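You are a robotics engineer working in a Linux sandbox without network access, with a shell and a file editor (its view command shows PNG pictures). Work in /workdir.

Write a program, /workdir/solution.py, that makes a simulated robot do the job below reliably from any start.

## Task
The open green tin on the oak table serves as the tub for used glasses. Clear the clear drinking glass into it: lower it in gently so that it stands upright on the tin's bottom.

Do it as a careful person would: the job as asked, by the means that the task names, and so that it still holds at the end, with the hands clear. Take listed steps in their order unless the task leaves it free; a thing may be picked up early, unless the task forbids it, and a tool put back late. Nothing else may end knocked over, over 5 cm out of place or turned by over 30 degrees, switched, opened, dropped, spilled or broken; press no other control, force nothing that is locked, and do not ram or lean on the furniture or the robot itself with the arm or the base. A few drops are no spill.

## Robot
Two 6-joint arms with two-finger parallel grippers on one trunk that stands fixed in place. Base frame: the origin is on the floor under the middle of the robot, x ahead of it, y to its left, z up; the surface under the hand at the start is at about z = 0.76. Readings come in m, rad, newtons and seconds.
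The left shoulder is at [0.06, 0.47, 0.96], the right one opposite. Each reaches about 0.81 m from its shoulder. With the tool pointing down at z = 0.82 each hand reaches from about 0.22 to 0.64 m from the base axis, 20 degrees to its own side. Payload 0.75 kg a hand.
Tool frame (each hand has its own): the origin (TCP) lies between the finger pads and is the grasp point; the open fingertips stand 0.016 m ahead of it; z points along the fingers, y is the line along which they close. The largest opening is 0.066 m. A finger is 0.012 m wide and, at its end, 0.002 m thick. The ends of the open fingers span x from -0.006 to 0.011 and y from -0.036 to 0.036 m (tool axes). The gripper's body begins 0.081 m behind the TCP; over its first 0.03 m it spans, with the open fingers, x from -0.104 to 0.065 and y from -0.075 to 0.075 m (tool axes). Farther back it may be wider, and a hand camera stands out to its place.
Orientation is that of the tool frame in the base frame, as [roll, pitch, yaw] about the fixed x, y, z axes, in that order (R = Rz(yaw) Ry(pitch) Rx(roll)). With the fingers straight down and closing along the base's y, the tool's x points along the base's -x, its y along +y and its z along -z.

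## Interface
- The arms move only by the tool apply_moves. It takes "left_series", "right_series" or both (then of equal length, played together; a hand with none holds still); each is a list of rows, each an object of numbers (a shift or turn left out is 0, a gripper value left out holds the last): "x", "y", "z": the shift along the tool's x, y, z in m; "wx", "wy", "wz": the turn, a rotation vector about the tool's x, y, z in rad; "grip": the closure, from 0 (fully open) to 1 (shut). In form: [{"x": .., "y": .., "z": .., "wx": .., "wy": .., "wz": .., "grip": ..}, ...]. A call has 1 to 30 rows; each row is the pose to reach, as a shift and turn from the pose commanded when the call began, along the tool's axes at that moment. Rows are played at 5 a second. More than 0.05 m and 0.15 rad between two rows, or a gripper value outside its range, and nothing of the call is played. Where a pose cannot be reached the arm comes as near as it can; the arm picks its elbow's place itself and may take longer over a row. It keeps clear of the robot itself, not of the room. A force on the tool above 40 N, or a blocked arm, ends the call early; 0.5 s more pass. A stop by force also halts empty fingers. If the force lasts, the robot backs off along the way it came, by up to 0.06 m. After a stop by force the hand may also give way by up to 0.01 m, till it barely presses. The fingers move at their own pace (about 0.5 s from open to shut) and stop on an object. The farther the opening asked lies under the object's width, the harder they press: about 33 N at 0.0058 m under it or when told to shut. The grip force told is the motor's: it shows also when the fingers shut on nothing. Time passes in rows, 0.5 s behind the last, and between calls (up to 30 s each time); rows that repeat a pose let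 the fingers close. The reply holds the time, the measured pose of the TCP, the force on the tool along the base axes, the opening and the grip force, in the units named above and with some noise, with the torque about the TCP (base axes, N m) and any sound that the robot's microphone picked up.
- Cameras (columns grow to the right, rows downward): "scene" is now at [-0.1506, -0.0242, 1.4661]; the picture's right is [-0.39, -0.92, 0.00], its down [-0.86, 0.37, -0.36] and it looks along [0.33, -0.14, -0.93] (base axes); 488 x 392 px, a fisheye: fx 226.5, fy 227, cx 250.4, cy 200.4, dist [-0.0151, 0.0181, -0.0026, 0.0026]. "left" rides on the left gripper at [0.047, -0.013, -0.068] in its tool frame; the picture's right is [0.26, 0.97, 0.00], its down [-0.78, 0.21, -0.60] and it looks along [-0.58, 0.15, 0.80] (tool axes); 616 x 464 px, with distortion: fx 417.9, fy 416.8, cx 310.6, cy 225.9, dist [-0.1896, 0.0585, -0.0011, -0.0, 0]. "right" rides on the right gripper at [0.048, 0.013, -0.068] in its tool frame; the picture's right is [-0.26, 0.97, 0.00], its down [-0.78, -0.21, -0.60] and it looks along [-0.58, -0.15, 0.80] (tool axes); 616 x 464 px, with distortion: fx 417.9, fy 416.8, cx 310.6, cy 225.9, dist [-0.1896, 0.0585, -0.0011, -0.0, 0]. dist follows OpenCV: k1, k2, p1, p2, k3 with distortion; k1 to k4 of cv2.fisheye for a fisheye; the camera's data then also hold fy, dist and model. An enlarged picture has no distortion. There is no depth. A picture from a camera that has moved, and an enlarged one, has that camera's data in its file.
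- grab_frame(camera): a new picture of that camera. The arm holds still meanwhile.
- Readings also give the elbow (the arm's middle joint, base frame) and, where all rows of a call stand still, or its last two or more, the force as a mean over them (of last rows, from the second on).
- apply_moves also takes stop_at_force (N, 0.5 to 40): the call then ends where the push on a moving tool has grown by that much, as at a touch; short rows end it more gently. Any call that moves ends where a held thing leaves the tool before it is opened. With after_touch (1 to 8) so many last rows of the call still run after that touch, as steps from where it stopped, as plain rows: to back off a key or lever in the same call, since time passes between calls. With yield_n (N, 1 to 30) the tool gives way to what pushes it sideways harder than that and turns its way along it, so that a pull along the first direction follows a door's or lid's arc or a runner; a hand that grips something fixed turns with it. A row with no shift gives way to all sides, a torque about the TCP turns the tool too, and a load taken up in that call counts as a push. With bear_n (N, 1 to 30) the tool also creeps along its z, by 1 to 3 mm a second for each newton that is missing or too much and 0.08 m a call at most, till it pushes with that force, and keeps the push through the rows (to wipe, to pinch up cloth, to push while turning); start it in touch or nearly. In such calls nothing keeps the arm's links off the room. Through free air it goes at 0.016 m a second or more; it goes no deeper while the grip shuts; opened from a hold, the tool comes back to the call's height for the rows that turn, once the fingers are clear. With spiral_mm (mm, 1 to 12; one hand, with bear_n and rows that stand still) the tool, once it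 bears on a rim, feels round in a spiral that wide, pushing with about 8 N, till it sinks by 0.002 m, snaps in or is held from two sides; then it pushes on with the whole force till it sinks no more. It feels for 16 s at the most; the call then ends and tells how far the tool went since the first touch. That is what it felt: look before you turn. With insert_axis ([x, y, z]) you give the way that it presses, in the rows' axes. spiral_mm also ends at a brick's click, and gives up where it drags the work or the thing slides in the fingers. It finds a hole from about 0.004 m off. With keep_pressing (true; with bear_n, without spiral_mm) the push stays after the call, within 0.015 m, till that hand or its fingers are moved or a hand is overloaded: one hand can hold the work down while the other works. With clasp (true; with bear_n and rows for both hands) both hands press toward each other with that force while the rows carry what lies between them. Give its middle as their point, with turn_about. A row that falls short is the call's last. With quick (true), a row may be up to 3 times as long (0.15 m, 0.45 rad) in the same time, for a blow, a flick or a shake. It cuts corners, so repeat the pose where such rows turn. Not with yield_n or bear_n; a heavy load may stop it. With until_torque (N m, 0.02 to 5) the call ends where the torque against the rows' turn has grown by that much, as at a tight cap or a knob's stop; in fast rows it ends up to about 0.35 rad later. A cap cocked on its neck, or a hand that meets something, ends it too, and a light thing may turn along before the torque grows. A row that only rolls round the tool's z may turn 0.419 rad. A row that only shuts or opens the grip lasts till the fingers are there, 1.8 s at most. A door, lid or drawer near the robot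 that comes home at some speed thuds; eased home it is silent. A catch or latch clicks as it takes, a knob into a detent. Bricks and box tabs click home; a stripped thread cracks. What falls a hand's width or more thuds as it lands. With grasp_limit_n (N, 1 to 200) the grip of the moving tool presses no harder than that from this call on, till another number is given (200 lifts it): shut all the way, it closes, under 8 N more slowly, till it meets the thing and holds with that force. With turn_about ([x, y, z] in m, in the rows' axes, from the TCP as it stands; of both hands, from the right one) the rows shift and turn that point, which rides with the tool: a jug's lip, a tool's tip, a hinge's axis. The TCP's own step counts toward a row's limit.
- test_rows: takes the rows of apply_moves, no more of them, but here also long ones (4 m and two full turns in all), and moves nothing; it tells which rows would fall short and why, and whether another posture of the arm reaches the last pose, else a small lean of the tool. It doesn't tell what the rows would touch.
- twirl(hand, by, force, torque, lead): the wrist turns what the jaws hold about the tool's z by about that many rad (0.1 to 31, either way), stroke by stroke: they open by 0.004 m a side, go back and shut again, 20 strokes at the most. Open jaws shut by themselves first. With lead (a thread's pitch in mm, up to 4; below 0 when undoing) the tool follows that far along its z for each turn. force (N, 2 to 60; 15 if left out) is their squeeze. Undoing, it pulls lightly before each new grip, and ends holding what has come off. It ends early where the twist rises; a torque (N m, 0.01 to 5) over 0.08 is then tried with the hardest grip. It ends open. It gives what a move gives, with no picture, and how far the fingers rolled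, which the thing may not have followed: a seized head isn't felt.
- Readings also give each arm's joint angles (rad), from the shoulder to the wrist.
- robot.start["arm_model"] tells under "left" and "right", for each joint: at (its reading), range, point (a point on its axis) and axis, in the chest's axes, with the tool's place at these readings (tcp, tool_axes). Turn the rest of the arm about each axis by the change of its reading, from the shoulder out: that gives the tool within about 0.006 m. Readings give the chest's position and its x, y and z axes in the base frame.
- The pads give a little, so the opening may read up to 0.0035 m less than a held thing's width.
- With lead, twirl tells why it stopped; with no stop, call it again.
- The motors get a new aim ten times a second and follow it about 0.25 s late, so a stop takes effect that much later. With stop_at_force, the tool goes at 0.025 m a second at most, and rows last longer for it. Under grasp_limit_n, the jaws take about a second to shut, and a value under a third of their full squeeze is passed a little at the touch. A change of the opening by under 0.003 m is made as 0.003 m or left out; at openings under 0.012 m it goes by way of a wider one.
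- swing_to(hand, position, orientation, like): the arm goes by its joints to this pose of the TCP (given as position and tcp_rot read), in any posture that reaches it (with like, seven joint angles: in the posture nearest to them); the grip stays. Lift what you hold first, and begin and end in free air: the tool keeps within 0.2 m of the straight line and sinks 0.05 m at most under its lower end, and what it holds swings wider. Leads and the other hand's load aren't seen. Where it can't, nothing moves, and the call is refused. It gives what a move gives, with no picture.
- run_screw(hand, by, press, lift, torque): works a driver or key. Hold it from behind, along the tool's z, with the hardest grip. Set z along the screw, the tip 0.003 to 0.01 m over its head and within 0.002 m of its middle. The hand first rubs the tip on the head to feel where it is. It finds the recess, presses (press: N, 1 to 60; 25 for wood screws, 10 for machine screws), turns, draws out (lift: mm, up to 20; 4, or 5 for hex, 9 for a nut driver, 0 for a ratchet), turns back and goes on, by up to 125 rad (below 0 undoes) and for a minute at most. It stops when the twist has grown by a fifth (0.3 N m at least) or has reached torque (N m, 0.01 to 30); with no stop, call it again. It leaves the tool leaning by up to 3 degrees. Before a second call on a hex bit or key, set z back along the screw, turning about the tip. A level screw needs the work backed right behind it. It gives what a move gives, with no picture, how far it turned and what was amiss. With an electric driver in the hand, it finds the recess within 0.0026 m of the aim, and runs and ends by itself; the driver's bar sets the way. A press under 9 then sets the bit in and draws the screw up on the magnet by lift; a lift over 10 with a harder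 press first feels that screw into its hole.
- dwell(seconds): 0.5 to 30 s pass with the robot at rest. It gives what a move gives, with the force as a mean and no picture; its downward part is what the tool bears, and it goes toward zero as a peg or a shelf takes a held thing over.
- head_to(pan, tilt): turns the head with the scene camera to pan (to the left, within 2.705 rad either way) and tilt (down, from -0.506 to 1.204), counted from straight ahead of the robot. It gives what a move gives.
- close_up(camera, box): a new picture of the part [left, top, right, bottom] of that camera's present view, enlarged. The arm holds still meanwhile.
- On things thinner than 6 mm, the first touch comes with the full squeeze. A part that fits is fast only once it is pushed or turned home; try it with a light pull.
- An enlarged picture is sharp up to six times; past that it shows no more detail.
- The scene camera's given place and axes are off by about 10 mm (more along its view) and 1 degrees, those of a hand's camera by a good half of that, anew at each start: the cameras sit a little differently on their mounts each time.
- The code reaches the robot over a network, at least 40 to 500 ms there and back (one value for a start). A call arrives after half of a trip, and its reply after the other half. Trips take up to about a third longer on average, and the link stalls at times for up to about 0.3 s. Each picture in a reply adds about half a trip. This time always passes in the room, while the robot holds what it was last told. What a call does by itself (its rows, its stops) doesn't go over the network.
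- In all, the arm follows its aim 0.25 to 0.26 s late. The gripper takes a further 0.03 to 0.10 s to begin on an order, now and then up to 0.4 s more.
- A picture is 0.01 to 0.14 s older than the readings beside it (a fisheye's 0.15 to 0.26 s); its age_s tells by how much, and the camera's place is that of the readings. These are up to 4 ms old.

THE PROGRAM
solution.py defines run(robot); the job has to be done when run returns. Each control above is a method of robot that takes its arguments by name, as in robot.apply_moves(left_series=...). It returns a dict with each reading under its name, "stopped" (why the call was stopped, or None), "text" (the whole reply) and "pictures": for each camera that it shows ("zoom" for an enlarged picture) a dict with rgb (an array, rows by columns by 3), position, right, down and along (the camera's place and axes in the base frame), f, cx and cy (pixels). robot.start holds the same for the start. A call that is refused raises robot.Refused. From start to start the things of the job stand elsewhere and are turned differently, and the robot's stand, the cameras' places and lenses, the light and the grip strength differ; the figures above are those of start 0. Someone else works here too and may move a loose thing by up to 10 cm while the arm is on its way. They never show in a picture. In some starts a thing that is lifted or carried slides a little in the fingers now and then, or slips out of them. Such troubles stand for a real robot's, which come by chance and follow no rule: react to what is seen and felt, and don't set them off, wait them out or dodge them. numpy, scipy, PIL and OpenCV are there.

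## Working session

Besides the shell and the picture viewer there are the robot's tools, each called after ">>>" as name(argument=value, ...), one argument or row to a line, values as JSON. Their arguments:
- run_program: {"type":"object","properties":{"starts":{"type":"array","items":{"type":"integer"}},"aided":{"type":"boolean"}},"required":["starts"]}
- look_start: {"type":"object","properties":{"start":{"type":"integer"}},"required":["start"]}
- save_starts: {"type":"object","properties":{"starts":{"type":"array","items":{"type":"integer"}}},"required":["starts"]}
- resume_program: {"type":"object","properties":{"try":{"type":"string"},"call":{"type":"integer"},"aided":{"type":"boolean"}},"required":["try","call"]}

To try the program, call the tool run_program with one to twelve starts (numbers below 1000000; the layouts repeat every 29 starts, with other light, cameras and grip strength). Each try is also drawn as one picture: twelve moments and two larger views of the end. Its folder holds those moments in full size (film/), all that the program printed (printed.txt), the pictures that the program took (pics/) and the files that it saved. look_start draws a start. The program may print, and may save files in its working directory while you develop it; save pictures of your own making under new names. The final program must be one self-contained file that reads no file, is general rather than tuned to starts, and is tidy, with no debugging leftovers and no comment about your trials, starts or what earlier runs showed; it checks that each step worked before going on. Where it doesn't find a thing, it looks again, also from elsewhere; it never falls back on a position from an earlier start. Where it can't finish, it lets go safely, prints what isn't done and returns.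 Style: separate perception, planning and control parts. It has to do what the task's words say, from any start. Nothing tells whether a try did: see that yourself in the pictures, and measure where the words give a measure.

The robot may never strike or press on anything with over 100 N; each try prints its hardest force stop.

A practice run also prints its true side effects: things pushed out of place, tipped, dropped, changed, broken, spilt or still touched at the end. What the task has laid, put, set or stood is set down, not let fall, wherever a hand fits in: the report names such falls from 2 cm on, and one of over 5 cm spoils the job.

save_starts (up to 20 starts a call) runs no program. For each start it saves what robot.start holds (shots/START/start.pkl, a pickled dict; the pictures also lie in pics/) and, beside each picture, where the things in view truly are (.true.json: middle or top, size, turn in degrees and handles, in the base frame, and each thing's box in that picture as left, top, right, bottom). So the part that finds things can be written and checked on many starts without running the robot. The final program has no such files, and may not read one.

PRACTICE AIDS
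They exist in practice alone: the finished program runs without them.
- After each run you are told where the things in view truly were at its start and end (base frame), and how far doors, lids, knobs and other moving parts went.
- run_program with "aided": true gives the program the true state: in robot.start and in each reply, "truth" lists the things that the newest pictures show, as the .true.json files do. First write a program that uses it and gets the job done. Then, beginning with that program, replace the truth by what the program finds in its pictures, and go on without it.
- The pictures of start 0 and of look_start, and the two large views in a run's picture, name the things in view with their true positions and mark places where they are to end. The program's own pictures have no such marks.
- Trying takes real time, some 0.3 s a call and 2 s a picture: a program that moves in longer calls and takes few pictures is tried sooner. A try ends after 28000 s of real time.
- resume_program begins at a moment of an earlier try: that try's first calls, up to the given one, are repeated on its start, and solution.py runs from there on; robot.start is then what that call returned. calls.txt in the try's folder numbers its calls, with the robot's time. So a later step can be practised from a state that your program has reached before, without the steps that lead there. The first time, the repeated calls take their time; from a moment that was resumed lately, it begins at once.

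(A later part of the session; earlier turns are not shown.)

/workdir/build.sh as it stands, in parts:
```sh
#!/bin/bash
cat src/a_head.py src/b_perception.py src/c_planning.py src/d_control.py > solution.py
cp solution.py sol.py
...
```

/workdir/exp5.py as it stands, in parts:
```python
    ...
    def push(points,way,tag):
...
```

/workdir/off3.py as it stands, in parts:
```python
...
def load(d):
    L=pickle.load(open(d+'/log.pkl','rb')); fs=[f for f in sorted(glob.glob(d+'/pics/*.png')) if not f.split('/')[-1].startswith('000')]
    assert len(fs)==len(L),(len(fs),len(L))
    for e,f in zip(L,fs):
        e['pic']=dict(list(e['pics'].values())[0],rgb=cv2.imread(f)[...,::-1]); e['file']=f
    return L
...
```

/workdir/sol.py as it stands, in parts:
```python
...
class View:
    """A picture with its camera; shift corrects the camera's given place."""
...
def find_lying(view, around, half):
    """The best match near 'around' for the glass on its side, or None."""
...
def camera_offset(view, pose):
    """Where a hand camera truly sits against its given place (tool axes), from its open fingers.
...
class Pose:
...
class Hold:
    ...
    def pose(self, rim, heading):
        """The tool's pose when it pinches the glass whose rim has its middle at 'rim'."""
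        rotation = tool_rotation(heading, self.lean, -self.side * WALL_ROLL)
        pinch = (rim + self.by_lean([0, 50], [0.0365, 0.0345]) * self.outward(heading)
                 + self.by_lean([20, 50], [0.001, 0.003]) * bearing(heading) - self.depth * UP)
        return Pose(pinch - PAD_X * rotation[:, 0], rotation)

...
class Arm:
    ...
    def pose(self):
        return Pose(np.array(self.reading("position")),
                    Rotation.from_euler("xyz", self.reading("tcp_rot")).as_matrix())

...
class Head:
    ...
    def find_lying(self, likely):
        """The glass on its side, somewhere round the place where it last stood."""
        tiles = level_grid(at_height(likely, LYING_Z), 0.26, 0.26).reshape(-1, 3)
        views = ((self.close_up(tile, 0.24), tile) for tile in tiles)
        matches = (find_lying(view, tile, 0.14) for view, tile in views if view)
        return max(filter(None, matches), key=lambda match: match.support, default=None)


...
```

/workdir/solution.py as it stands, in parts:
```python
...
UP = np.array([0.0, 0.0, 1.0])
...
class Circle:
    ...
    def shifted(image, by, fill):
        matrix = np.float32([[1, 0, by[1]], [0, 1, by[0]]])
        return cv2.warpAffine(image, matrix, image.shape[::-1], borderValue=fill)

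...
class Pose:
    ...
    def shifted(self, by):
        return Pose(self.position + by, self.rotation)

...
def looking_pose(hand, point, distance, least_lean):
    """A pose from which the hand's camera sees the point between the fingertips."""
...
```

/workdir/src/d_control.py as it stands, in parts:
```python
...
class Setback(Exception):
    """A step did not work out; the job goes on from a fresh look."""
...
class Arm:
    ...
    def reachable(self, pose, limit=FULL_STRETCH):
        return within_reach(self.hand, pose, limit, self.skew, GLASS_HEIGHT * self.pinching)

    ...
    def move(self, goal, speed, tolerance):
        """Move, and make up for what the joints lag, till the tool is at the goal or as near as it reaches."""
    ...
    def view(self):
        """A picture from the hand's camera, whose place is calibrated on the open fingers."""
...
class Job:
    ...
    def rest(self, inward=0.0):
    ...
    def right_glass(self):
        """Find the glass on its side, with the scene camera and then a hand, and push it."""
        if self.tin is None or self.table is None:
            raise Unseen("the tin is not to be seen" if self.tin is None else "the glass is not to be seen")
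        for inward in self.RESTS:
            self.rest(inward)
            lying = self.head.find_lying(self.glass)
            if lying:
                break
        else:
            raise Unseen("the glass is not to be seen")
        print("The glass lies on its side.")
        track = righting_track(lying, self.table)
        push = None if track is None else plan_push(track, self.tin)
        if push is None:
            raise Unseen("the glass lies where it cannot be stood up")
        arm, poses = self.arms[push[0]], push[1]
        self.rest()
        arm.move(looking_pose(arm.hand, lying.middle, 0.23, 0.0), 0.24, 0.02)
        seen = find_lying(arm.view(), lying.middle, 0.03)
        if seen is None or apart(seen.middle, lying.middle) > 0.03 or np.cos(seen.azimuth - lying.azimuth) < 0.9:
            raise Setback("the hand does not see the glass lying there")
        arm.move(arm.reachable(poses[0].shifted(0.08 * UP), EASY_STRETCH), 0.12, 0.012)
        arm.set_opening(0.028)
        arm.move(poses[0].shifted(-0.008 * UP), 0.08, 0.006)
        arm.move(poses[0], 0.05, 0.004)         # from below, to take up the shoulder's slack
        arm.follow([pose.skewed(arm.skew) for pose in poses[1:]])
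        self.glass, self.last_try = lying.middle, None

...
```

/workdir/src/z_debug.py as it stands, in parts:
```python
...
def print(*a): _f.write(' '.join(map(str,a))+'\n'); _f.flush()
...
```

>>> run_program(
  starts=[0,1,3,4,5,6,7,8],
  aided=true,
)

```text
start 0: the program ran to its end; ended at 1445 s after 1226 calls; force stops 0; side effects: none; picture: runs/029_start0/film.png
truly, at the start (base frame, m): tumbler middle [0.324, -0.087, 0.806], turned 30.0 degrees; games tin middle [0.419, 0.112, 0.802], turned -92.0 degrees; remote power key middle [0.506, 0.272, 0.784], slid to -0.0 (shut 0.0, open 0.002); remote louder key middle [0.54, 0.27, 0.784], slid to -0.0 (shut 0.0, open 0.002); remote channel key middle [0.54, 0.29, 0.784], slid to -0.0 (shut 0.0, open 0.002); remote quieter key middle [0.564, 0.27, 0.784], slid to -0.0 (shut 0.0, open 0.002); remote mute key middle [0.564, 0.29, 0.784], slid to -0.0 (shut 0.0, open 0.002); television remote middle [0.575, 0.28, 0.772], turned 180.0 degrees; left table drawer middle [0.46, 0.3, 0.65], slid to 0.0 (shut 0.0, open 0.33); sponge middle [0.65, 0.4, 0.776]; lid middle [0.42, 0.55, 0.777], turned 90.0 degrees
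truly, at the end (base frame, m): tumbler middle [0.309, -0.193, 0.798], turned -4.0 degrees; games tin middle [0.419, 0.112, 0.802], turned -92.0 degrees; teaspoon middle [0.546, -0.44, 0.767], turned 170.0 degrees; lid middle [0.42, 0.55, 0.777], turned 90.0 degrees; right table drawer middle [0.46, -0.4, 0.65], slid to 0.0 (shut 0.0, open 0.33); remote power key middle [0.506, 0.272, 0.784], slid to -0.0 (shut 0.0, open 0.002); remote channel key middle [0.54, 0.29, 0.784], slid to -0.0 (shut 0.0, open 0.002)
truly, parts that move: remote power key slides from 0 (shut) to 2 (open) mm: -0 at the start, -0 to -0 on the way, -0 at the end; remote louder key slides from 0 (shut) to 2 (open) mm: -0 at the start, -0 to -0 on the way, -0 at the end; remote channel key slides from 0 (shut) to 2 (open) mm: -0 at the start, -0 to -0 on the way, -0 at the end; remote quieter key slides from 0 (shut) to 2 (open) mm: -0 at the start, -0 to -0 on the way, -0 at the end; remote mute key slides from 0 (shut) to 2 (open) mm: -0 at the start, -0 to -0 on the way, -0 at the end; left table drawer slides from 0 (shut) to 330 (open) mm: 0 at the start, 0 to 0 on the way, 0 at the end; right table drawer slides from 0 (shut) to 330 (open) mm: 0 at the start, 0 to 0 on the way, 0 at the end; spray trigger turns from 0 (shut) to 20 (open) degrees: -0 at the start, -0 to -0 on the way, -0 at the end

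start 1: the program ran to its end; ended at 197 s after 194 calls; force stops 0; side effects: none; picture: runs/029_start1/film.png
truly, at the start (base frame, m): tumbler middle [0.369, -0.14, 0.806], turned 65.0 degrees; games tin middle [0.365, 0.073, 0.802], turned 56.0 degrees; remote power key middle [0.467, 0.272, 0.784], slid to -0.0 (shut 0.0, open 0.002); remote louder key middle [0.501, 0.27, 0.784], slid to -0.0 (shut 0.0, open 0.002); remote channel key middle [0.501, 0.29, 0.784], slid to -0.0 (shut 0.0, open 0.002); remote quieter key middle [0.525, 0.27, 0.784], slid to -0.0 (shut 0.0, open 0.002); remote mute key middle [0.525, 0.29, 0.784], slid to -0.0 (shut 0.0, open 0.002); television remote middle [0.536, 0.28, 0.772], turned 180.0 degrees
truly, at the end (base frame, m): tumbler middle [0.363, 0.077, 0.81], turned 46.0 degrees; games tin middle [0.365, 0.073, 0.802], turned 56.0 degrees; lid middle [0.37, 0.55, 0.777], turned 90.0 degrees; mug middle [0.517, -0.56, 0.807], turned -120.0 degrees; teaspoon middle [0.507, -0.44, 0.767], turned 170.0 degrees; remote power key middle [0.467, 0.272, 0.784], slid to -0.0 (shut 0.0, open 0.002); remote channel key middle [0.501, 0.29, 0.784], slid to -0.0 (shut 0.0, open 0.002); remote louder key middle [0.501, 0.27, 0.784], slid to -0.0 (shut 0.0, open 0.002); remote mute key middle [0.525, 0.29, 0.784], slid to -0.0 (shut 0.0, open 0.002); mug middle [0.517, -0.72, 0.807], turned -70.0 degrees; remote quieter key middle [0.525, 0.27, 0.784], slid to -0.0 (shut 0.0, open 0.002)
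truly, parts that move: remote power key slides from 0 (shut) to 2 (open) mm: -0 at the start, -0 to -0 on the way, -0 at the end; remote louder key slides from 0 (shut) to 2 (open) mm: -0 at the start, -0 to -0 on the way, -0 at the end; remote channel key slides from 0 (shut) to 2 (open) mm: -0 at the start, -0 to -0 on the way, -0 at the end; remote quieter key slides from 0 (shut) to 2 (open) mm: -0 at the start, -0 to -0 on the way, -0 at the end; remote mute key slides from 0 (shut) to 2 (open) mm: -0 at the start, -0 to -0 on the way, -0 at the end; spray trigger turns from 0 (shut) to 20 (open) degrees: -0 at the start, -0 to -0 on the way, -0 at the end

start 3: the program ran to its end; ended at 201 s after 180 calls; force stops 0; side effects: none; picture: runs/029_start3/film.png
truly, at the start (base frame, m): tumbler middle [0.343, -0.101, 0.806], turned 2.0 degrees; games tin middle [0.408, 0.141, 0.802], turned 161.0 degrees; remote power key middle [0.6, 0.45, 0.784], slid to -0.0 (shut 0.0, open 0.002)
truly, at the end (base frame, m): tumbler middle [0.417, 0.147, 0.81], turned 38.0 degrees; games tin middle [0.408, 0.141, 0.802], turned 161.0 degrees; lid middle [0.42, 0.7, 0.777], turned 90.0 degrees
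truly, parts that move: remote power key slides from 0 (shut) to 2 (open) mm: -0 at the start, -0 to -0 on the way, -0 at the end; right table drawer slides from 0 (shut) to 330 (open) mm: 0 at the start, 0 to 0 on the way, 0 at the end; remote louder key slides from 0 (shut) to 2 (open) mm: -0 at the start, -0 to -0 on the way, -0 at the end; remote quieter key slides from 0 (shut) to 2 (open) mm: -0 at the start, -0 to -0 on the way, -0 at the end; remote channel key slides from 0 (shut) to 2 (open) mm: -0 at the start, -0 to -0 on the way, -0 at the end; remote mute key slides from 0 (shut) to 2 (open) mm: -0 at the start, -0 to -0 on the way, -0 at the end; left table drawer slides from 0 (shut) to 330 (open) mm: 0 at the start, 0 to 0 on the way, 0 at the end

start 4: the program ran to its end; ended at 282 s after 241 calls; force stops 0; side effects: none; picture: runs/029_start4/film.png
truly, at the start (base frame, m): tumbler middle [0.503, -0.138, 0.806], turned 89.0 degrees; games tin middle [0.44, 0.14, 0.802], turned 88.0 degrees; remote louder key middle [0.624, 0.37, 0.784], slid to -0.0 (shut 0.0, open 0.002)
truly, at the end (base frame, m): tumbler middle [0.437, 0.146, 0.81], turned -91.0 degrees; games tin middle [0.44, 0.14, 0.802], turned 88.0 degrees; lid middle [0.37, 0.65, 0.777], turned 90.0 degrees
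truly, parts that move: remote louder key slides from 0 (shut) to 2 (open) mm: -0 at the start, -0 to -0 on the way, -0 at the end; remote power key slides from 0 (shut) to 2 (open) mm: -0 at the start, -0 to -0 on the way, -0 at the end; remote channel key slides from 0 (shut) to 2 (open) mm: -0 at the start, -0 to -0 on the way, -0 at the end; right table drawer slides from 0 (shut) to 330 (open) mm: 0 at the start, 0 to 0 on the way, 0 at the end; kettle lid turns from 0 (shut) to 82 (open) degrees: -0 at the start, -0 to -0 on the way, -0 at the end; kettle switch turns from 0 (shut) to 14 (open) degrees: 0 at the start, 0 to 0 on the way, 0 at the end; remote mute key slides from 0 (shut) to 2 (open) mm: -0 at the start, -0 to -0 on the way, -0 at the end; remote quieter key slides from 0 (shut) to 2 (open) mm: -0 at the start, -0 to -0 on the way, -0 at the end

start 5: the program ran to its end; ended at 225 s after 209 calls; force stops 0; side effects: none; picture: runs/029_start5/film.png
truly, at the start (base frame, m): tumbler middle [0.441, -0.165, 0.806], turned 11.0 degrees; games tin middle [0.459, 0.137, 0.802], turned -163.0 degrees
truly, at the end (base frame, m): tumbler middle [0.45, 0.116, 0.81], turned 56.0 degrees; games tin middle [0.459, 0.137, 0.802], turned -163.0 degrees; lid middle [0.42, 0.5, 0.777], turned 90.0 degrees
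truly, parts that move: left table drawer slides from 0 (shut) to 330 (open) mm: 0 at the start, 0 to 0 on the way, 0 at the end; remote power key slides from 0 (shut) to 2 (open) mm: -0 at the start, -0 to -0 on the way, -0 at the end; right table drawer slides from 0 (shut) to 330 (open) mm: 0 at the start, 0 to 0 on the way, 0 at the end; remote louder key slides from 0 (shut) to 2 (open) mm: -0 at the start, -0 to -0 on the way, -0 at the end; remote quieter key slides from 0 (shut) to 2 (open) mm: -0 at the start, -0 to -0 on the way, -0 at the end; remote channel key slides from 0 (shut) to 2 (open) mm: -0 at the start, -0 to -0 on the way, -0 at the end; remote mute key slides from 0 (shut) to 2 (open) mm: -0 at the start, -0 to -0 on the way, -0 at the end; spray trigger turns from 0 (shut) to 20 (open) degrees: -0 at the start, -0 to -0 on the way, -0 at the end

start 6: the program ran to its end; ended at 387 s after 337 calls; force stops 0; side effects: none; picture: runs/029_start6/film.png
truly, at the start (base frame, m): tumbler middle [0.53, -0.152, 0.806], turned -177.0 degrees; games tin middle [0.355, 0.044, 0.802], turned -132.0 degrees
truly, at the end (base frame, m): tumbler middle [0.361, 0.048, 0.81], turned 171.0 degrees; games tin middle [0.355, 0.044, 0.802], turned -132.0 degrees; lid middle [0.37, 0.55, 0.777], turned 90.0 degrees
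truly, parts that move: spray trigger turns from 0 (shut) to 20 (open) degrees: -0 at the start, -0 to -0 on the way, -0 at the end; remote power key slides from 0 (shut) to 2 (open) mm: -0 at the start, -0 to -0 on the way, -0 at the end; remote louder key slides from 0 (shut) to 2 (open) mm: -0 at the start, -0 to -0 on the way, -0 at the end; remote quieter key slides from 0 (shut) to 2 (open) mm: -0 at the start, -0 to -0 on the way, -0 at the end; remote channel key slides from 0 (shut) to 2 (open) mm: -0 at the start, -0 to -0 on the way, -0 at the end; remote mute key slides from 0 (shut) to 2 (open) mm: -0 at the start, -0 to -0 on the way, -0 at the end; kettle lid turns from 0 (shut) to 82 (open) degrees: -0 at the start, -0 to -0 on the way, -0 at the end; left table drawer slides from 0 (shut) to 330 (open) mm: 0 at the start, 0 to 0 on the way, 0 at the end

start 7: the program ran to its end; ended at 194 s after 200 calls; force stops 0; side effects: none; picture: runs/029_start7/film.png
truly, at the start (base frame, m): tumbler middle [0.412, -0.205, 0.806], turned 41.0 degrees; games tin middle [0.379, 0.091, 0.802], turned -117.0 degrees; remote power key middle [0.55, 0.12, 0.784], slid to -0.0 (shut 0.0, open 0.002); lid middle [0.37, 0.35, 0.777], turned 90.0 degrees; remote channel key middle [0.584, 0.138, 0.784], slid to -0.0 (shut 0.0, open 0.002); remote louder key middle [0.584, 0.118, 0.784], slid to -0.0 (shut 0.0, open 0.002); remote mute key middle [0.608, 0.138, 0.784], slid to -0.0 (shut 0.0, open 0.002); remote quieter key middle [0.608, 0.118, 0.784], slid to -0.0 (shut 0.0, open 0.002); sponge middle [0.6, 0.2, 0.776]; television remote middle [0.619, 0.128, 0.772], turned 180.0 degrees; coaster middle [0.62, 0.32, 0.763], turned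 -90.0 degrees
truly, at the end (base frame, m): tumbler middle [0.373, 0.081, 0.81], turned 33.0 degrees; games tin middle [0.379, 0.091, 0.802], turned -117.0 degrees; lid middle [0.37, 0.35, 0.777], turned 90.0 degrees; surface cleaner spray middle [0.62, 0.47, 0.895], turned -90.0 degrees
truly, parts that move: remote power key slides from 0 (shut) to 2 (open) mm: -0 at the start, -0 to -0 on the way, -0 at the end; remote channel key slides from 0 (shut) to 2 (open) mm: -0 at the start, -0 to -0 on the way, -0 at the end; remote louder key slides from 0 (shut) to 2 (open) mm: -0 at the start, -0 to -0 on the way, -0 at the end; remote mute key slides from 0 (shut) to 2 (open) mm: -0 at the start, -0 to -0 on the way, -0 at the end; remote quieter key slides from 0 (shut) to 2 (open) mm: -0 at the start, -0 to -0 on the way, -0 at the end; spray trigger turns from 0 (shut) to 20 (open) degrees: -0 at the start, -0 to -0 on the way, -0 at the end; left table drawer slides from 0 (shut) to 330 (open) mm: 0 at the start, 0 to 0 on the way, 0 at the end; right table drawer slides from 0 (shut) to 330 (open) mm: 0 at the start, 0 to 0 on the way, 0 at the end

start 8: the program ran to its end; ended at 179 s after 185 calls; force stops 0; side effects: none; picture: runs/029_start8/film.png
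truly, at the start (base frame, m): tumbler middle [0.49, -0.137, 0.806], turned -10.0 degrees; games tin middle [0.416, 0.081, 0.802], turned -29.0 degrees; right table drawer middle [0.46, -0.25, 0.65], slid to 0.0 (shut 0.0, open 0.33); remote power key middle [0.6, 0.345, 0.784], slid to -0.0 (shut 0.0, open 0.002); remote louder key middle [0.634, 0.343, 0.784], slid to -0.0 (shut 0.0, open 0.002); teaspoon middle [0.64, -0.367, 0.767], turned 170.0 degrees
truly, at the end (base frame, m): tumbler middle [0.419, 0.074, 0.81], turned 46.0 degrees; games tin middle [0.416, 0.081, 0.802], turned -29.0 degrees; lid middle [0.42, 0.7, 0.777], turned 90.0 degrees
truly, parts that move: right table drawer slides from 0 (shut) to 330 (open) mm: 0 at the start, 0 to 0 on the way, 0 at the end; remote power key slides from 0 (shut) to 2 (open) mm: -0 at the start, -0 to -0 on the way, -0 at the end; remote louder key slides from 0 (shut) to 2 (open) mm: -0 at the start, -0 to -0 on the way, -0 at the end; remote quieter key slides from 0 (shut) to 2 (open) mm: -0 at the start, -0 to -0 on the way, -0 at the end; remote channel key slides from 0 (shut) to 2 (open) mm: -0 at the start, -0 to -0 on the way, -0 at the end; remote mute key slides from 0 (shut) to 2 (open) mm: -0 at the start, -0 to -0 on the way, -0 at the end; left table drawer slides from 0 (shut) to 330 (open) mm: 0 at the start, 0 to 0 on the way, 0 at the end
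```

```bash
cd /workdir && for s in 0 1 3 4 5 6 7 8; do echo "== $s"; sed -n '/KNOCKED/,$p' runs/029_start$s/out.txt | grep -E "KNOCKED|lying|Setback|pushed|survey|Done|Not done|fmax" | cut -c1-170 | head -24; done
```

```text
== 0
KNOCKED [ 0.309 -0.193  0.798] 87 -4.0
survey: no upright glass t 112.2 [0.309, -0.193, 0.798] 87
  lying (array([ 302, -215,  798]), 262, np.float64(0.63)) truth [0.309, -0.193, 0.798] -4.0
Setback: the hand does not see the glass lying there.
survey: no upright glass t 220.9 [0.309, -0.193, 0.798] 87
  lying (array([ 302, -215,  798]), 262, np.float64(0.63)) truth [0.309, -0.193, 0.798] -4.0
Setback: the hand does not see the glass lying there.
survey: no upright glass t 326.9 [0.309, -0.193, 0.798] 87
  lying (array([ 302, -215,  798]), 262, np.float64(0.63)) truth [0.309, -0.193, 0.798] -4.0
Setback: the hand does not see the glass lying there.
survey: no upright glass t 434.4 [0.309, -0.193, 0.798] 87
  lying (array([ 302, -215,  798]), 262, np.float64(0.63)) truth [0.309, -0.193, 0.798] -4.0
Setback: the hand does not see the glass lying there.
survey: no upright glass t 542.5 [0.309, -0.193, 0.798] 87
  lying (array([ 302, -215,  798]), 262, np.float64(0.63)) truth [0.309, -0.193, 0.798] -4.0
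Setback: the hand does not see the glass lying there.
survey: no upright glass t 651.9 [0.309, -0.193, 0.798] 87
  lying (array([ 302, -215,  798]), 262, np.float64(0.63)) truth [0.309, -0.193, 0.798] -4.0
Setback: the hand does not see the glass lying there.
survey: no upright glass t 759.6 [0.309, -0.193, 0.798] 87
  lying (array([ 302, -215,  798]), 262, np.float64(0.63)) truth [0.309, -0.193, 0.798] -4.0
Setback: the hand does not see the glass lying there.
survey: no upright glass t 866.6 [0.309, -0.193, 0.798] 87
  lying (array([ 302, -215,  798]), 262, np.float64(0.63)) truth [0.309, -0.193, 0.798] -4.0
== 1
KNOCKED [ 0.471 -0.223  0.798] 87 49.0
survey: no upright glass t 85.0 [0.471, -0.223, 0.798] 87
  lying (array([ 470, -224,  798]), 318, np.float64(0.74)) truth [0.471, -0.223, 0.798] 49.0
pushed t 134.0
survey t 140.8 glass [ 398 -162  852] err [-3 -2  0] tin [367  70 845] err [ 2 -3  0] tilt 0
survey t 196.2 glass [367  73 852] err [ 4 -4 -4] tin [367  70 845] err [ 2 -3  0] tilt 0
Done: the glass stands upright in the tin.
fmax 23 END [0.363, 0.077, 0.81] 0 [0.365, 0.073, 0.802]
== 3
KNOCKED [ 0.417 -0.184  0.798] 87 40.0
survey: no upright glass t 87.1 [0.417, -0.184, 0.798] 87
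  lying (array([ 423, -187,  798]), 313, np.float64(0.7)) truth [0.417, -0.184, 0.798] 40.0
pushed t 134.5
survey t 141.6 glass [ 361 -121  852] err [ 5 -2  0] tin [412 139 845] err [ 4 -2  0] tilt 0
survey t 200.8 glass [424 146 852] err [ 7 -1 -4] tin [412 139 845] err [ 4 -2  0] tilt 0
Done: the glass stands upright in the tin.
fmax 30 END [0.417, 0.147, 0.81] 0 [0.408, 0.141, 0.802]
== 4
KNOCKED [ 0.584 -0.258  0.798] 87 -158.0
survey: no upright glass t 109.0 [0.584, -0.258, 0.798] 87
  lying (array([ 595, -250,  798]), 293, np.float64(0.6)) truth [0.584, -0.258, 0.798] -158.0
pushed t 158.0
survey t 168.0 glass [ 545 -153  852] err [7 7 0] tin [442 150 845] err [ 2 10  0] tilt 0
survey t 220.4 glass [331 -61 852] err [3 6 0] tin [442 150 845] err [ 2 10  0] tilt 0
survey t 280.9 glass [442 156 852] err [ 5 10 -4] tin [442 150 845] err [ 2 10  0] tilt 0
Done: the glass stands upright in the tin.
fmax 30 END [0.437, 0.146, 0.81] 0 [0.44, 0.14, 0.802]
== 5
KNOCKED [ 0.486 -0.078  0.798] 87 -19.0
survey: no upright glass t 79.0 [0.486, -0.078, 0.798] 87
  lying (array([476, -91, 798]), 69, np.float64(0.55)) truth [0.486, -0.078, 0.798] -19.0
pushed t 124.2
survey t 131.1 glass [ 453 -184  852] err [-10 -15   0] tin [450 121 845] err [ -9 -16   0] tilt 0
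survey t 167.2 glass [349 -67 852] err [-11 -17   0] tin [450 121 845] err [ -9 -16   0] tilt 0
survey t 224.6 glass [445 100 852] err [ -5 -16  -4] tin [450 121 845] err [ -9 -16   0] tilt 0
Done: the glass stands upright in the tin.
fmax 29 END [0.45, 0.116, 0.81] 0 [0.459, 0.137, 0.802]
== 6
KNOCKED [ 0.481 -0.246  0.798] 87 154.0
survey: no upright glass t 126.1 [0.481, -0.246, 0.798] 87
  lying (array([ 491, -259,  798]), 243, np.float64(0.62)) truth [0.481, -0.246, 0.798] 154.0
pushed t 179.7
survey t 187.9 glass [ 524 -188  852] err [  7 -11   0] tin [365  32 845] err [ 10 -12   0] tilt 0
Setback: the glass slipped out of the fingers.
survey: no upright glass t 267.1 [0.591, -0.316, 0.798] 87
  lying (array([ 598, -326,  798]), 300, np.float64(0.67)) truth [0.591, -0.316, 0.798] -154.0
pushed t 318.6
survey t 325.4 glass [ 556 -265  852] err [  7 -10   0] tin [365  32 845] err [ 10 -12   0] tilt 0
survey t 386.4 glass [373  36 852] err [ 12 -12  -4] tin [365  32 845] err [ 10 -12   0] tilt 0
Done: the glass stands upright in the tin.
fmax 33 END [0.361, 0.048, 0.81] 0 [0.355, 0.044, 0.802]
== 7
KNOCKED [ 0.46  -0.296  0.798] 87 25.0
survey: no upright glass t 84.7 [0.46, -0.296, 0.798] 87
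  lying (array([ 468, -294,  798]), 297, np.float64(0.67)) truth [0.46, -0.296, 0.798] 25.0
pushed t 128.3
survey t 135.0 glass [ 416 -219  852] err [7 1 0] tin [382  95 845] err [3 4 0] tilt 0
survey t 193.2 glass [380  85 852] err [ 7  4 -4] tin [382  95 845] err [3 4 0] tilt 0
Done: the glass stands upright in the tin.
fmax 34 END [0.373, 0.081, 0.81] 0 [0.379, 0.091, 0.802]
== 8
KNOCKED [ 0.385 -0.182  0.798] 87 -23.0
survey: no upright glass t 76.3 [0.385, -0.182, 0.798] 87
  lying (array([ 391, -189,  798]), 210, np.float64(0.74)) truth [0.385, -0.182, 0.798] -23.0
pushed t 117.5
survey t 124.5 glass [ 470 -118  852] err [ 7 -5  0] tin [422  76 845] err [ 6 -5  0] tilt 0
survey t 178.3 glass [428  69 852] err [ 9 -5 -4] tin [422  76 845] err [ 6 -5  0] tilt 0
Done: the glass stands upright in the tin.
fmax 35 END [0.419, 0.074, 0.81] 0 [0.416, 0.081, 0.802]
```

View /workdir/runs/029_start0/film.png

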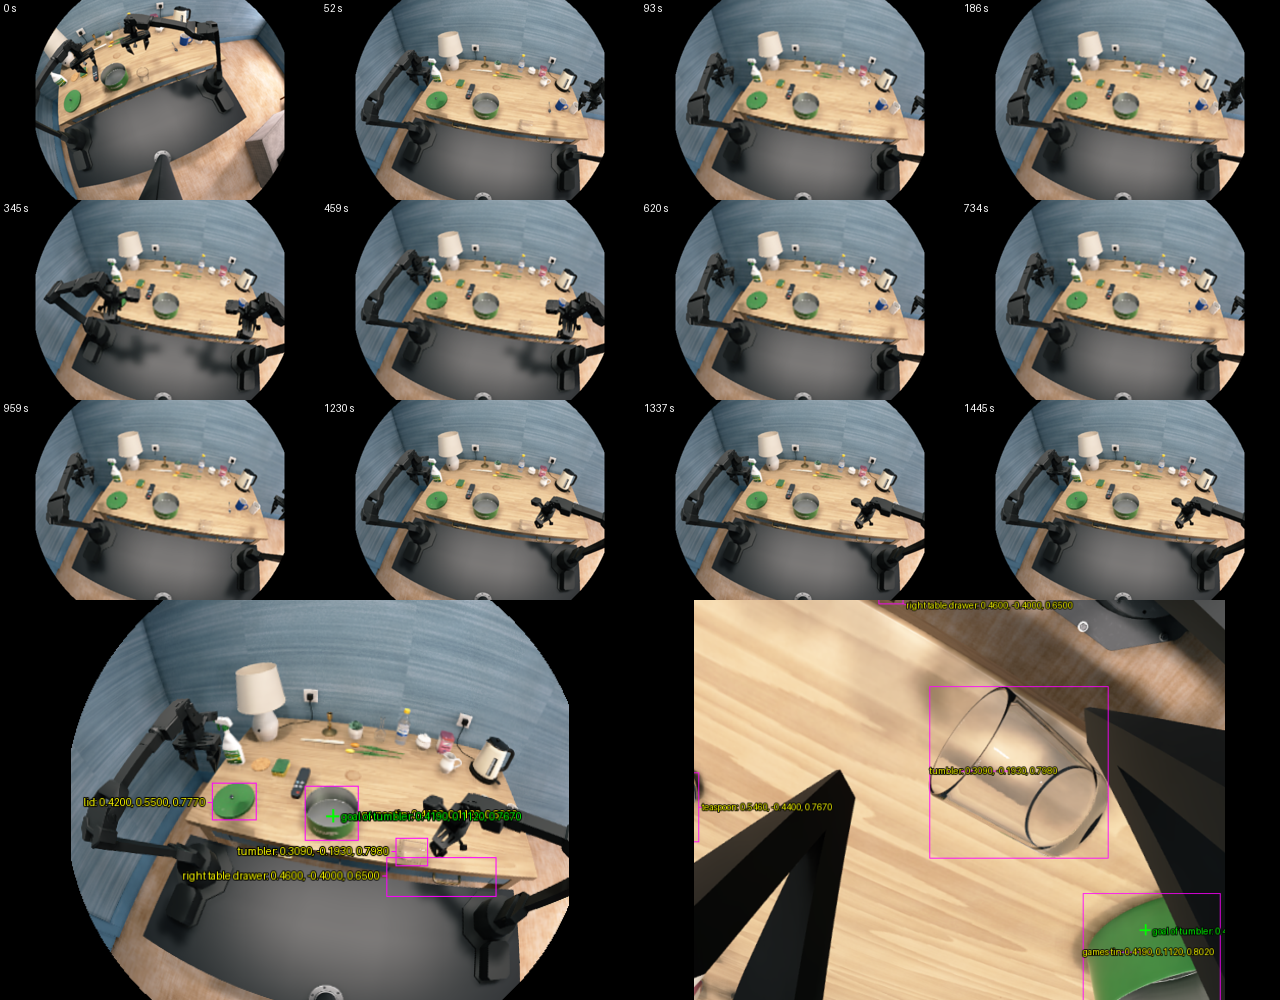

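```bash
cd /workdir && cat off3.py | head -30; ls runs/029_start0 runs/029_start0/pics | head -30; cat > ly2.py <<'E'
import sys,pickle,glob,json,numpy as np
from PIL import Image
from sol import *
for d in sorted(glob.glob(f'runs/{sys.argv[1]}_*')):
    L=pickle.load(open(d+'/log.pkl','rb'))
    pics=sorted(glob.glob(d+'/pics/*.png'))
    pics=[p for p in pics if not p.split('/')[-1].startswith('000')]
    n=0;seen=0
    print(d,len(L),len(pics))
    for e,p in zip(L,pics):
        cam=list(e['pics'])[0]
        if cam in('left','right') and e['truth'].get('tumbler',{}).get('tilt',0)>60 and seen<2:
            seen+=1
            pic=dict(e['pics'][cam],rgb=np.array(Image.open(p).convert('RGB')))
            st=e['st']; pose=Pose(np.array(st[cam+'_position']),Rotation.from_euler('xyz',st[cam+'_tcp_rot']).as_matrix())
            off,cl=camera_offset(View(pic),pose); v=View(pic,pose.rotation@off)
            c=np.array(e['truth']['tumbler']['centre'])
            for sh in ([0,0,0],[0.02,-0.02,0]):
                r=find_lying(v,c+sh,0.06)
                print('  ',p.split('/')[-1],cam,None if r is None else (np.round((r.middle-c)*1000),round(np.degrees(r.azimuth)),round(r.support,2)),e['truth']['tumbler']['yaw'])
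E
python3 ly2.py 029
```

```text
# offline table map + plan on the 'plan' close-ups of runs:  off3.py run_dir:index ...
import os,sys,glob,pickle,json,cv2,numpy as np
from sol import *
def load(d):
    L=pickle.load(open(d+'/log.pkl','rb')); fs=[f for f in sorted(glob.glob(d+'/pics/*.png')) if not f.split('/')[-1].startswith('000')]
    assert len(fs)==len(L),(len(fs),len(L))
    for e,f in zip(L,fs):
        e['pic']=dict(list(e['pics'].values())[0],rgb=cv2.imread(f)[...,::-1]); e['file']=f
    return L
if __name__=='__main__':
  ims=[]
  for a in sys.argv[1:]:
    d,k=a.split(':'); L=load(glob.glob('runs/'+d)[0]); P=[e for e in L if e['tag']=='plan' and e['name']=='close_up']; e=P[min(int(k),len(P)-1)]
    out=[l for l in open(glob.glob('runs/'+d)[0]+'/out.txt').read().split('\n') if l.startswith('survey')][min(int(k),len(P)-1)]
    import re; n=[np.array(x.split(),float)/1000 for x in re.findall(r'(?:glass|tin) \[([^\]]*)\]',out)]; g,t=n
    v=View(e['pic'],e['shift']); mid=at_height((g+t)/2,TABLE_Z); m=map_table(v,mid,g,float(os.environ.get("TOL",1))); leg=plan_leg(g,t,m,Counter())
    print(a,leg.hold.hand,round(np.degrees(leg.hold.lean)),leg.hold.side,leg.spot,leg.feasible)
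    im=np.dstack([np.nan_to_num(v.rectify(v.rgb[...,c],m.points)) for c in (2,1,0)]).astype(np.uint8); im=cv2.resize(im,None,fx=2,fy=2)
    c=cv2.resize(m.clearance,None,fx=2,fy=2)
    for lv,col in ((0.026,(255,0,0)),(0.048,(0,0,255))):
        cs,_=cv2.findContours((c>lv).astype(np.uint8),cv2.RETR_LIST,cv2.CHAIN_APPROX_NONE); cv2.drawContours(im,cs,-1,col,1)
    for p,col in ((g,(0,255,255)),(leg.spot,(255,0,255))):
        if p is not None: i=(p-m.points[0,0])/0.002; cv2.circle(im,(int(i[1]),int(i[0])),17,col,1)
    ims.append(np.ascontiguousarray(im[::-1,::-1]))
  while len(ims)%4: ims.append(ims[0]*0)
  cv2.imwrite('view/a.png',np.vstack([np.hstack(ims[k:k+4]) for k in range(0,len(ims),4)]))
runs/029_start0:
calls.txt
film
film.png
log.pkl
moves.txt
out.txt
pics
printed.txt
solution.py

runs/029_start0/pics:
000_left.json
000_left.png
000_right.json
000_right.png
000_scene.json
000_scene.png
005_scene.json
005_scene.png
007_scene.json
007_scene.png
008_zoom.json
008_zoom.png
009_zoom.json
009_zoom.png
010_zoom.json
010_zoom.png
013_left.json
013_left.png
runs/029_start0 1093 1093
   1037_zoom.png right None -4.0
   1037_zoom.png right None -4.0
   1120_zoom.png right None -4.0
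   1120_zoom.png right None -4.0
runs/029_start1 123 123
   151_right.png right (array([-2., -1.,  0.]), 317, np.float64(0.57)) 49.0
   151_right.png right (array([-2., -1.,  0.]), 317, np.float64(0.57)) 49.0
runs/029_start3 108 108
   136_right.png right (array([ 1., -5.,  0.]), 315, np.float64(0.55)) 40.0
   136_right.png right (array([ 1., -5.,  0.]), 315, np.float64(0.54)) 40.0
runs/029_start4 120 120
   153_right.png right (array([-0.,  1.,  0.]), 289, np.float64(0.51)) -158.0
   153_right.png right (array([0., 1., 0.]), 289, np.float64(0.52)) -158.0
runs/029_start5 119 119
   136_right.png right (array([-7.,  7.,  0.]), 66, np.float64(0.63)) -19.0
   136_right.png right (array([-8.,  7.,  0.]), 66, np.float64(0.63)) -19.0
runs/029_start6 226 226
   171_right.png right (array([ -5., -17.,   0.]), 243, np.float64(0.59)) 154.0
   171_right.png right (array([ -5., -17.,   0.]), 243, np.float64(0.58)) 154.0
   315_right.png right (array([ -6., -11.,   0.]), 300, np.float64(0.51)) -154.0
   315_right.png right (array([ -5., -10.,   0.]), 300, np.float64(0.5)) -154.0
runs/029_start7 123 123
   153_right.png right (array([ 9., -4.,  0.]), 294, np.float64(0.52)) 25.0
   153_right.png right (array([ 9., -5.,  0.]), 294, np.float64(0.52)) 25.0
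runs/029_start8 115 115
   138_right.png right (array([1., 6., 0.]), 207, np.float64(0.83)) -23.0
   138_right.png right (array([1., 6., 0.]), 207, np.float64(0.83)) -23.0
```

```bash
cd /workdir && sed -i "s|pics=sorted(glob.glob(d+'/pics/\*.png'))|pics=sorted(glob.glob(d+'/pics/*.png'),key=lambda p:int(p.split('/')[-1].split('_')[0]))|" ly2.py && python3 ly2.py 029 | head -6; grep -n "locate\|align" runs/029_start0/out.txt | head
```

```text
runs/029_start0 1093 1093
   143_right.png right (array([-5., 13.,  0.]), 262, np.float64(0.74)) -4.0
   143_right.png right (array([-4., 13.,  0.]), 264, np.float64(0.73)) -4.0
   244_right.png right (array([-6., 14.,  0.]), 264, np.float64(0.59)) -4.0
   244_right.png right (array([-7., 14.,  0.]), 262, np.float64(0.57)) -4.0
runs/029_start1 123 123
3:  locate [412  95 837] err [ -7 -17  -8] skew [-6.1  1.1  2.3] off [-6  1  2] 0.97
4:align shift [  3 -21   5] tin err [ -7 -17   0]
```

```bash
cd /workdir && python3 - <<'E'
p='src/d_control.py'; s=open(p).read()
old=s[s.index("        arm, poses = self.arms[push[0]], push[1]\n"):s.index("        arm.move(arm.reachable(poses[0].shifted(0.08 * UP)")]
new='''        arm = self.arms[push[0]]
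        self.rest()
        arm.move(looking_pose(arm.hand, lying.middle, 0.23, 0.0), 0.24, 0.02)
        seen = find_lying(arm.view(), lying.middle, 0.06)
        if seen is None or np.cos(seen.azimuth - lying.azimuth) < 0.9:
            raise Setback("the hand does not see the glass lying there")
        poses = [pose.shifted(seen.middle - lying.middle) for pose in push[1]]
'''
s=s.replace(old,new); open(p,'w').write(s)
E
./build.sh dev && cat exp6.py >> solution.py && python3 -m py_compile solution.py
```

```text
built
```

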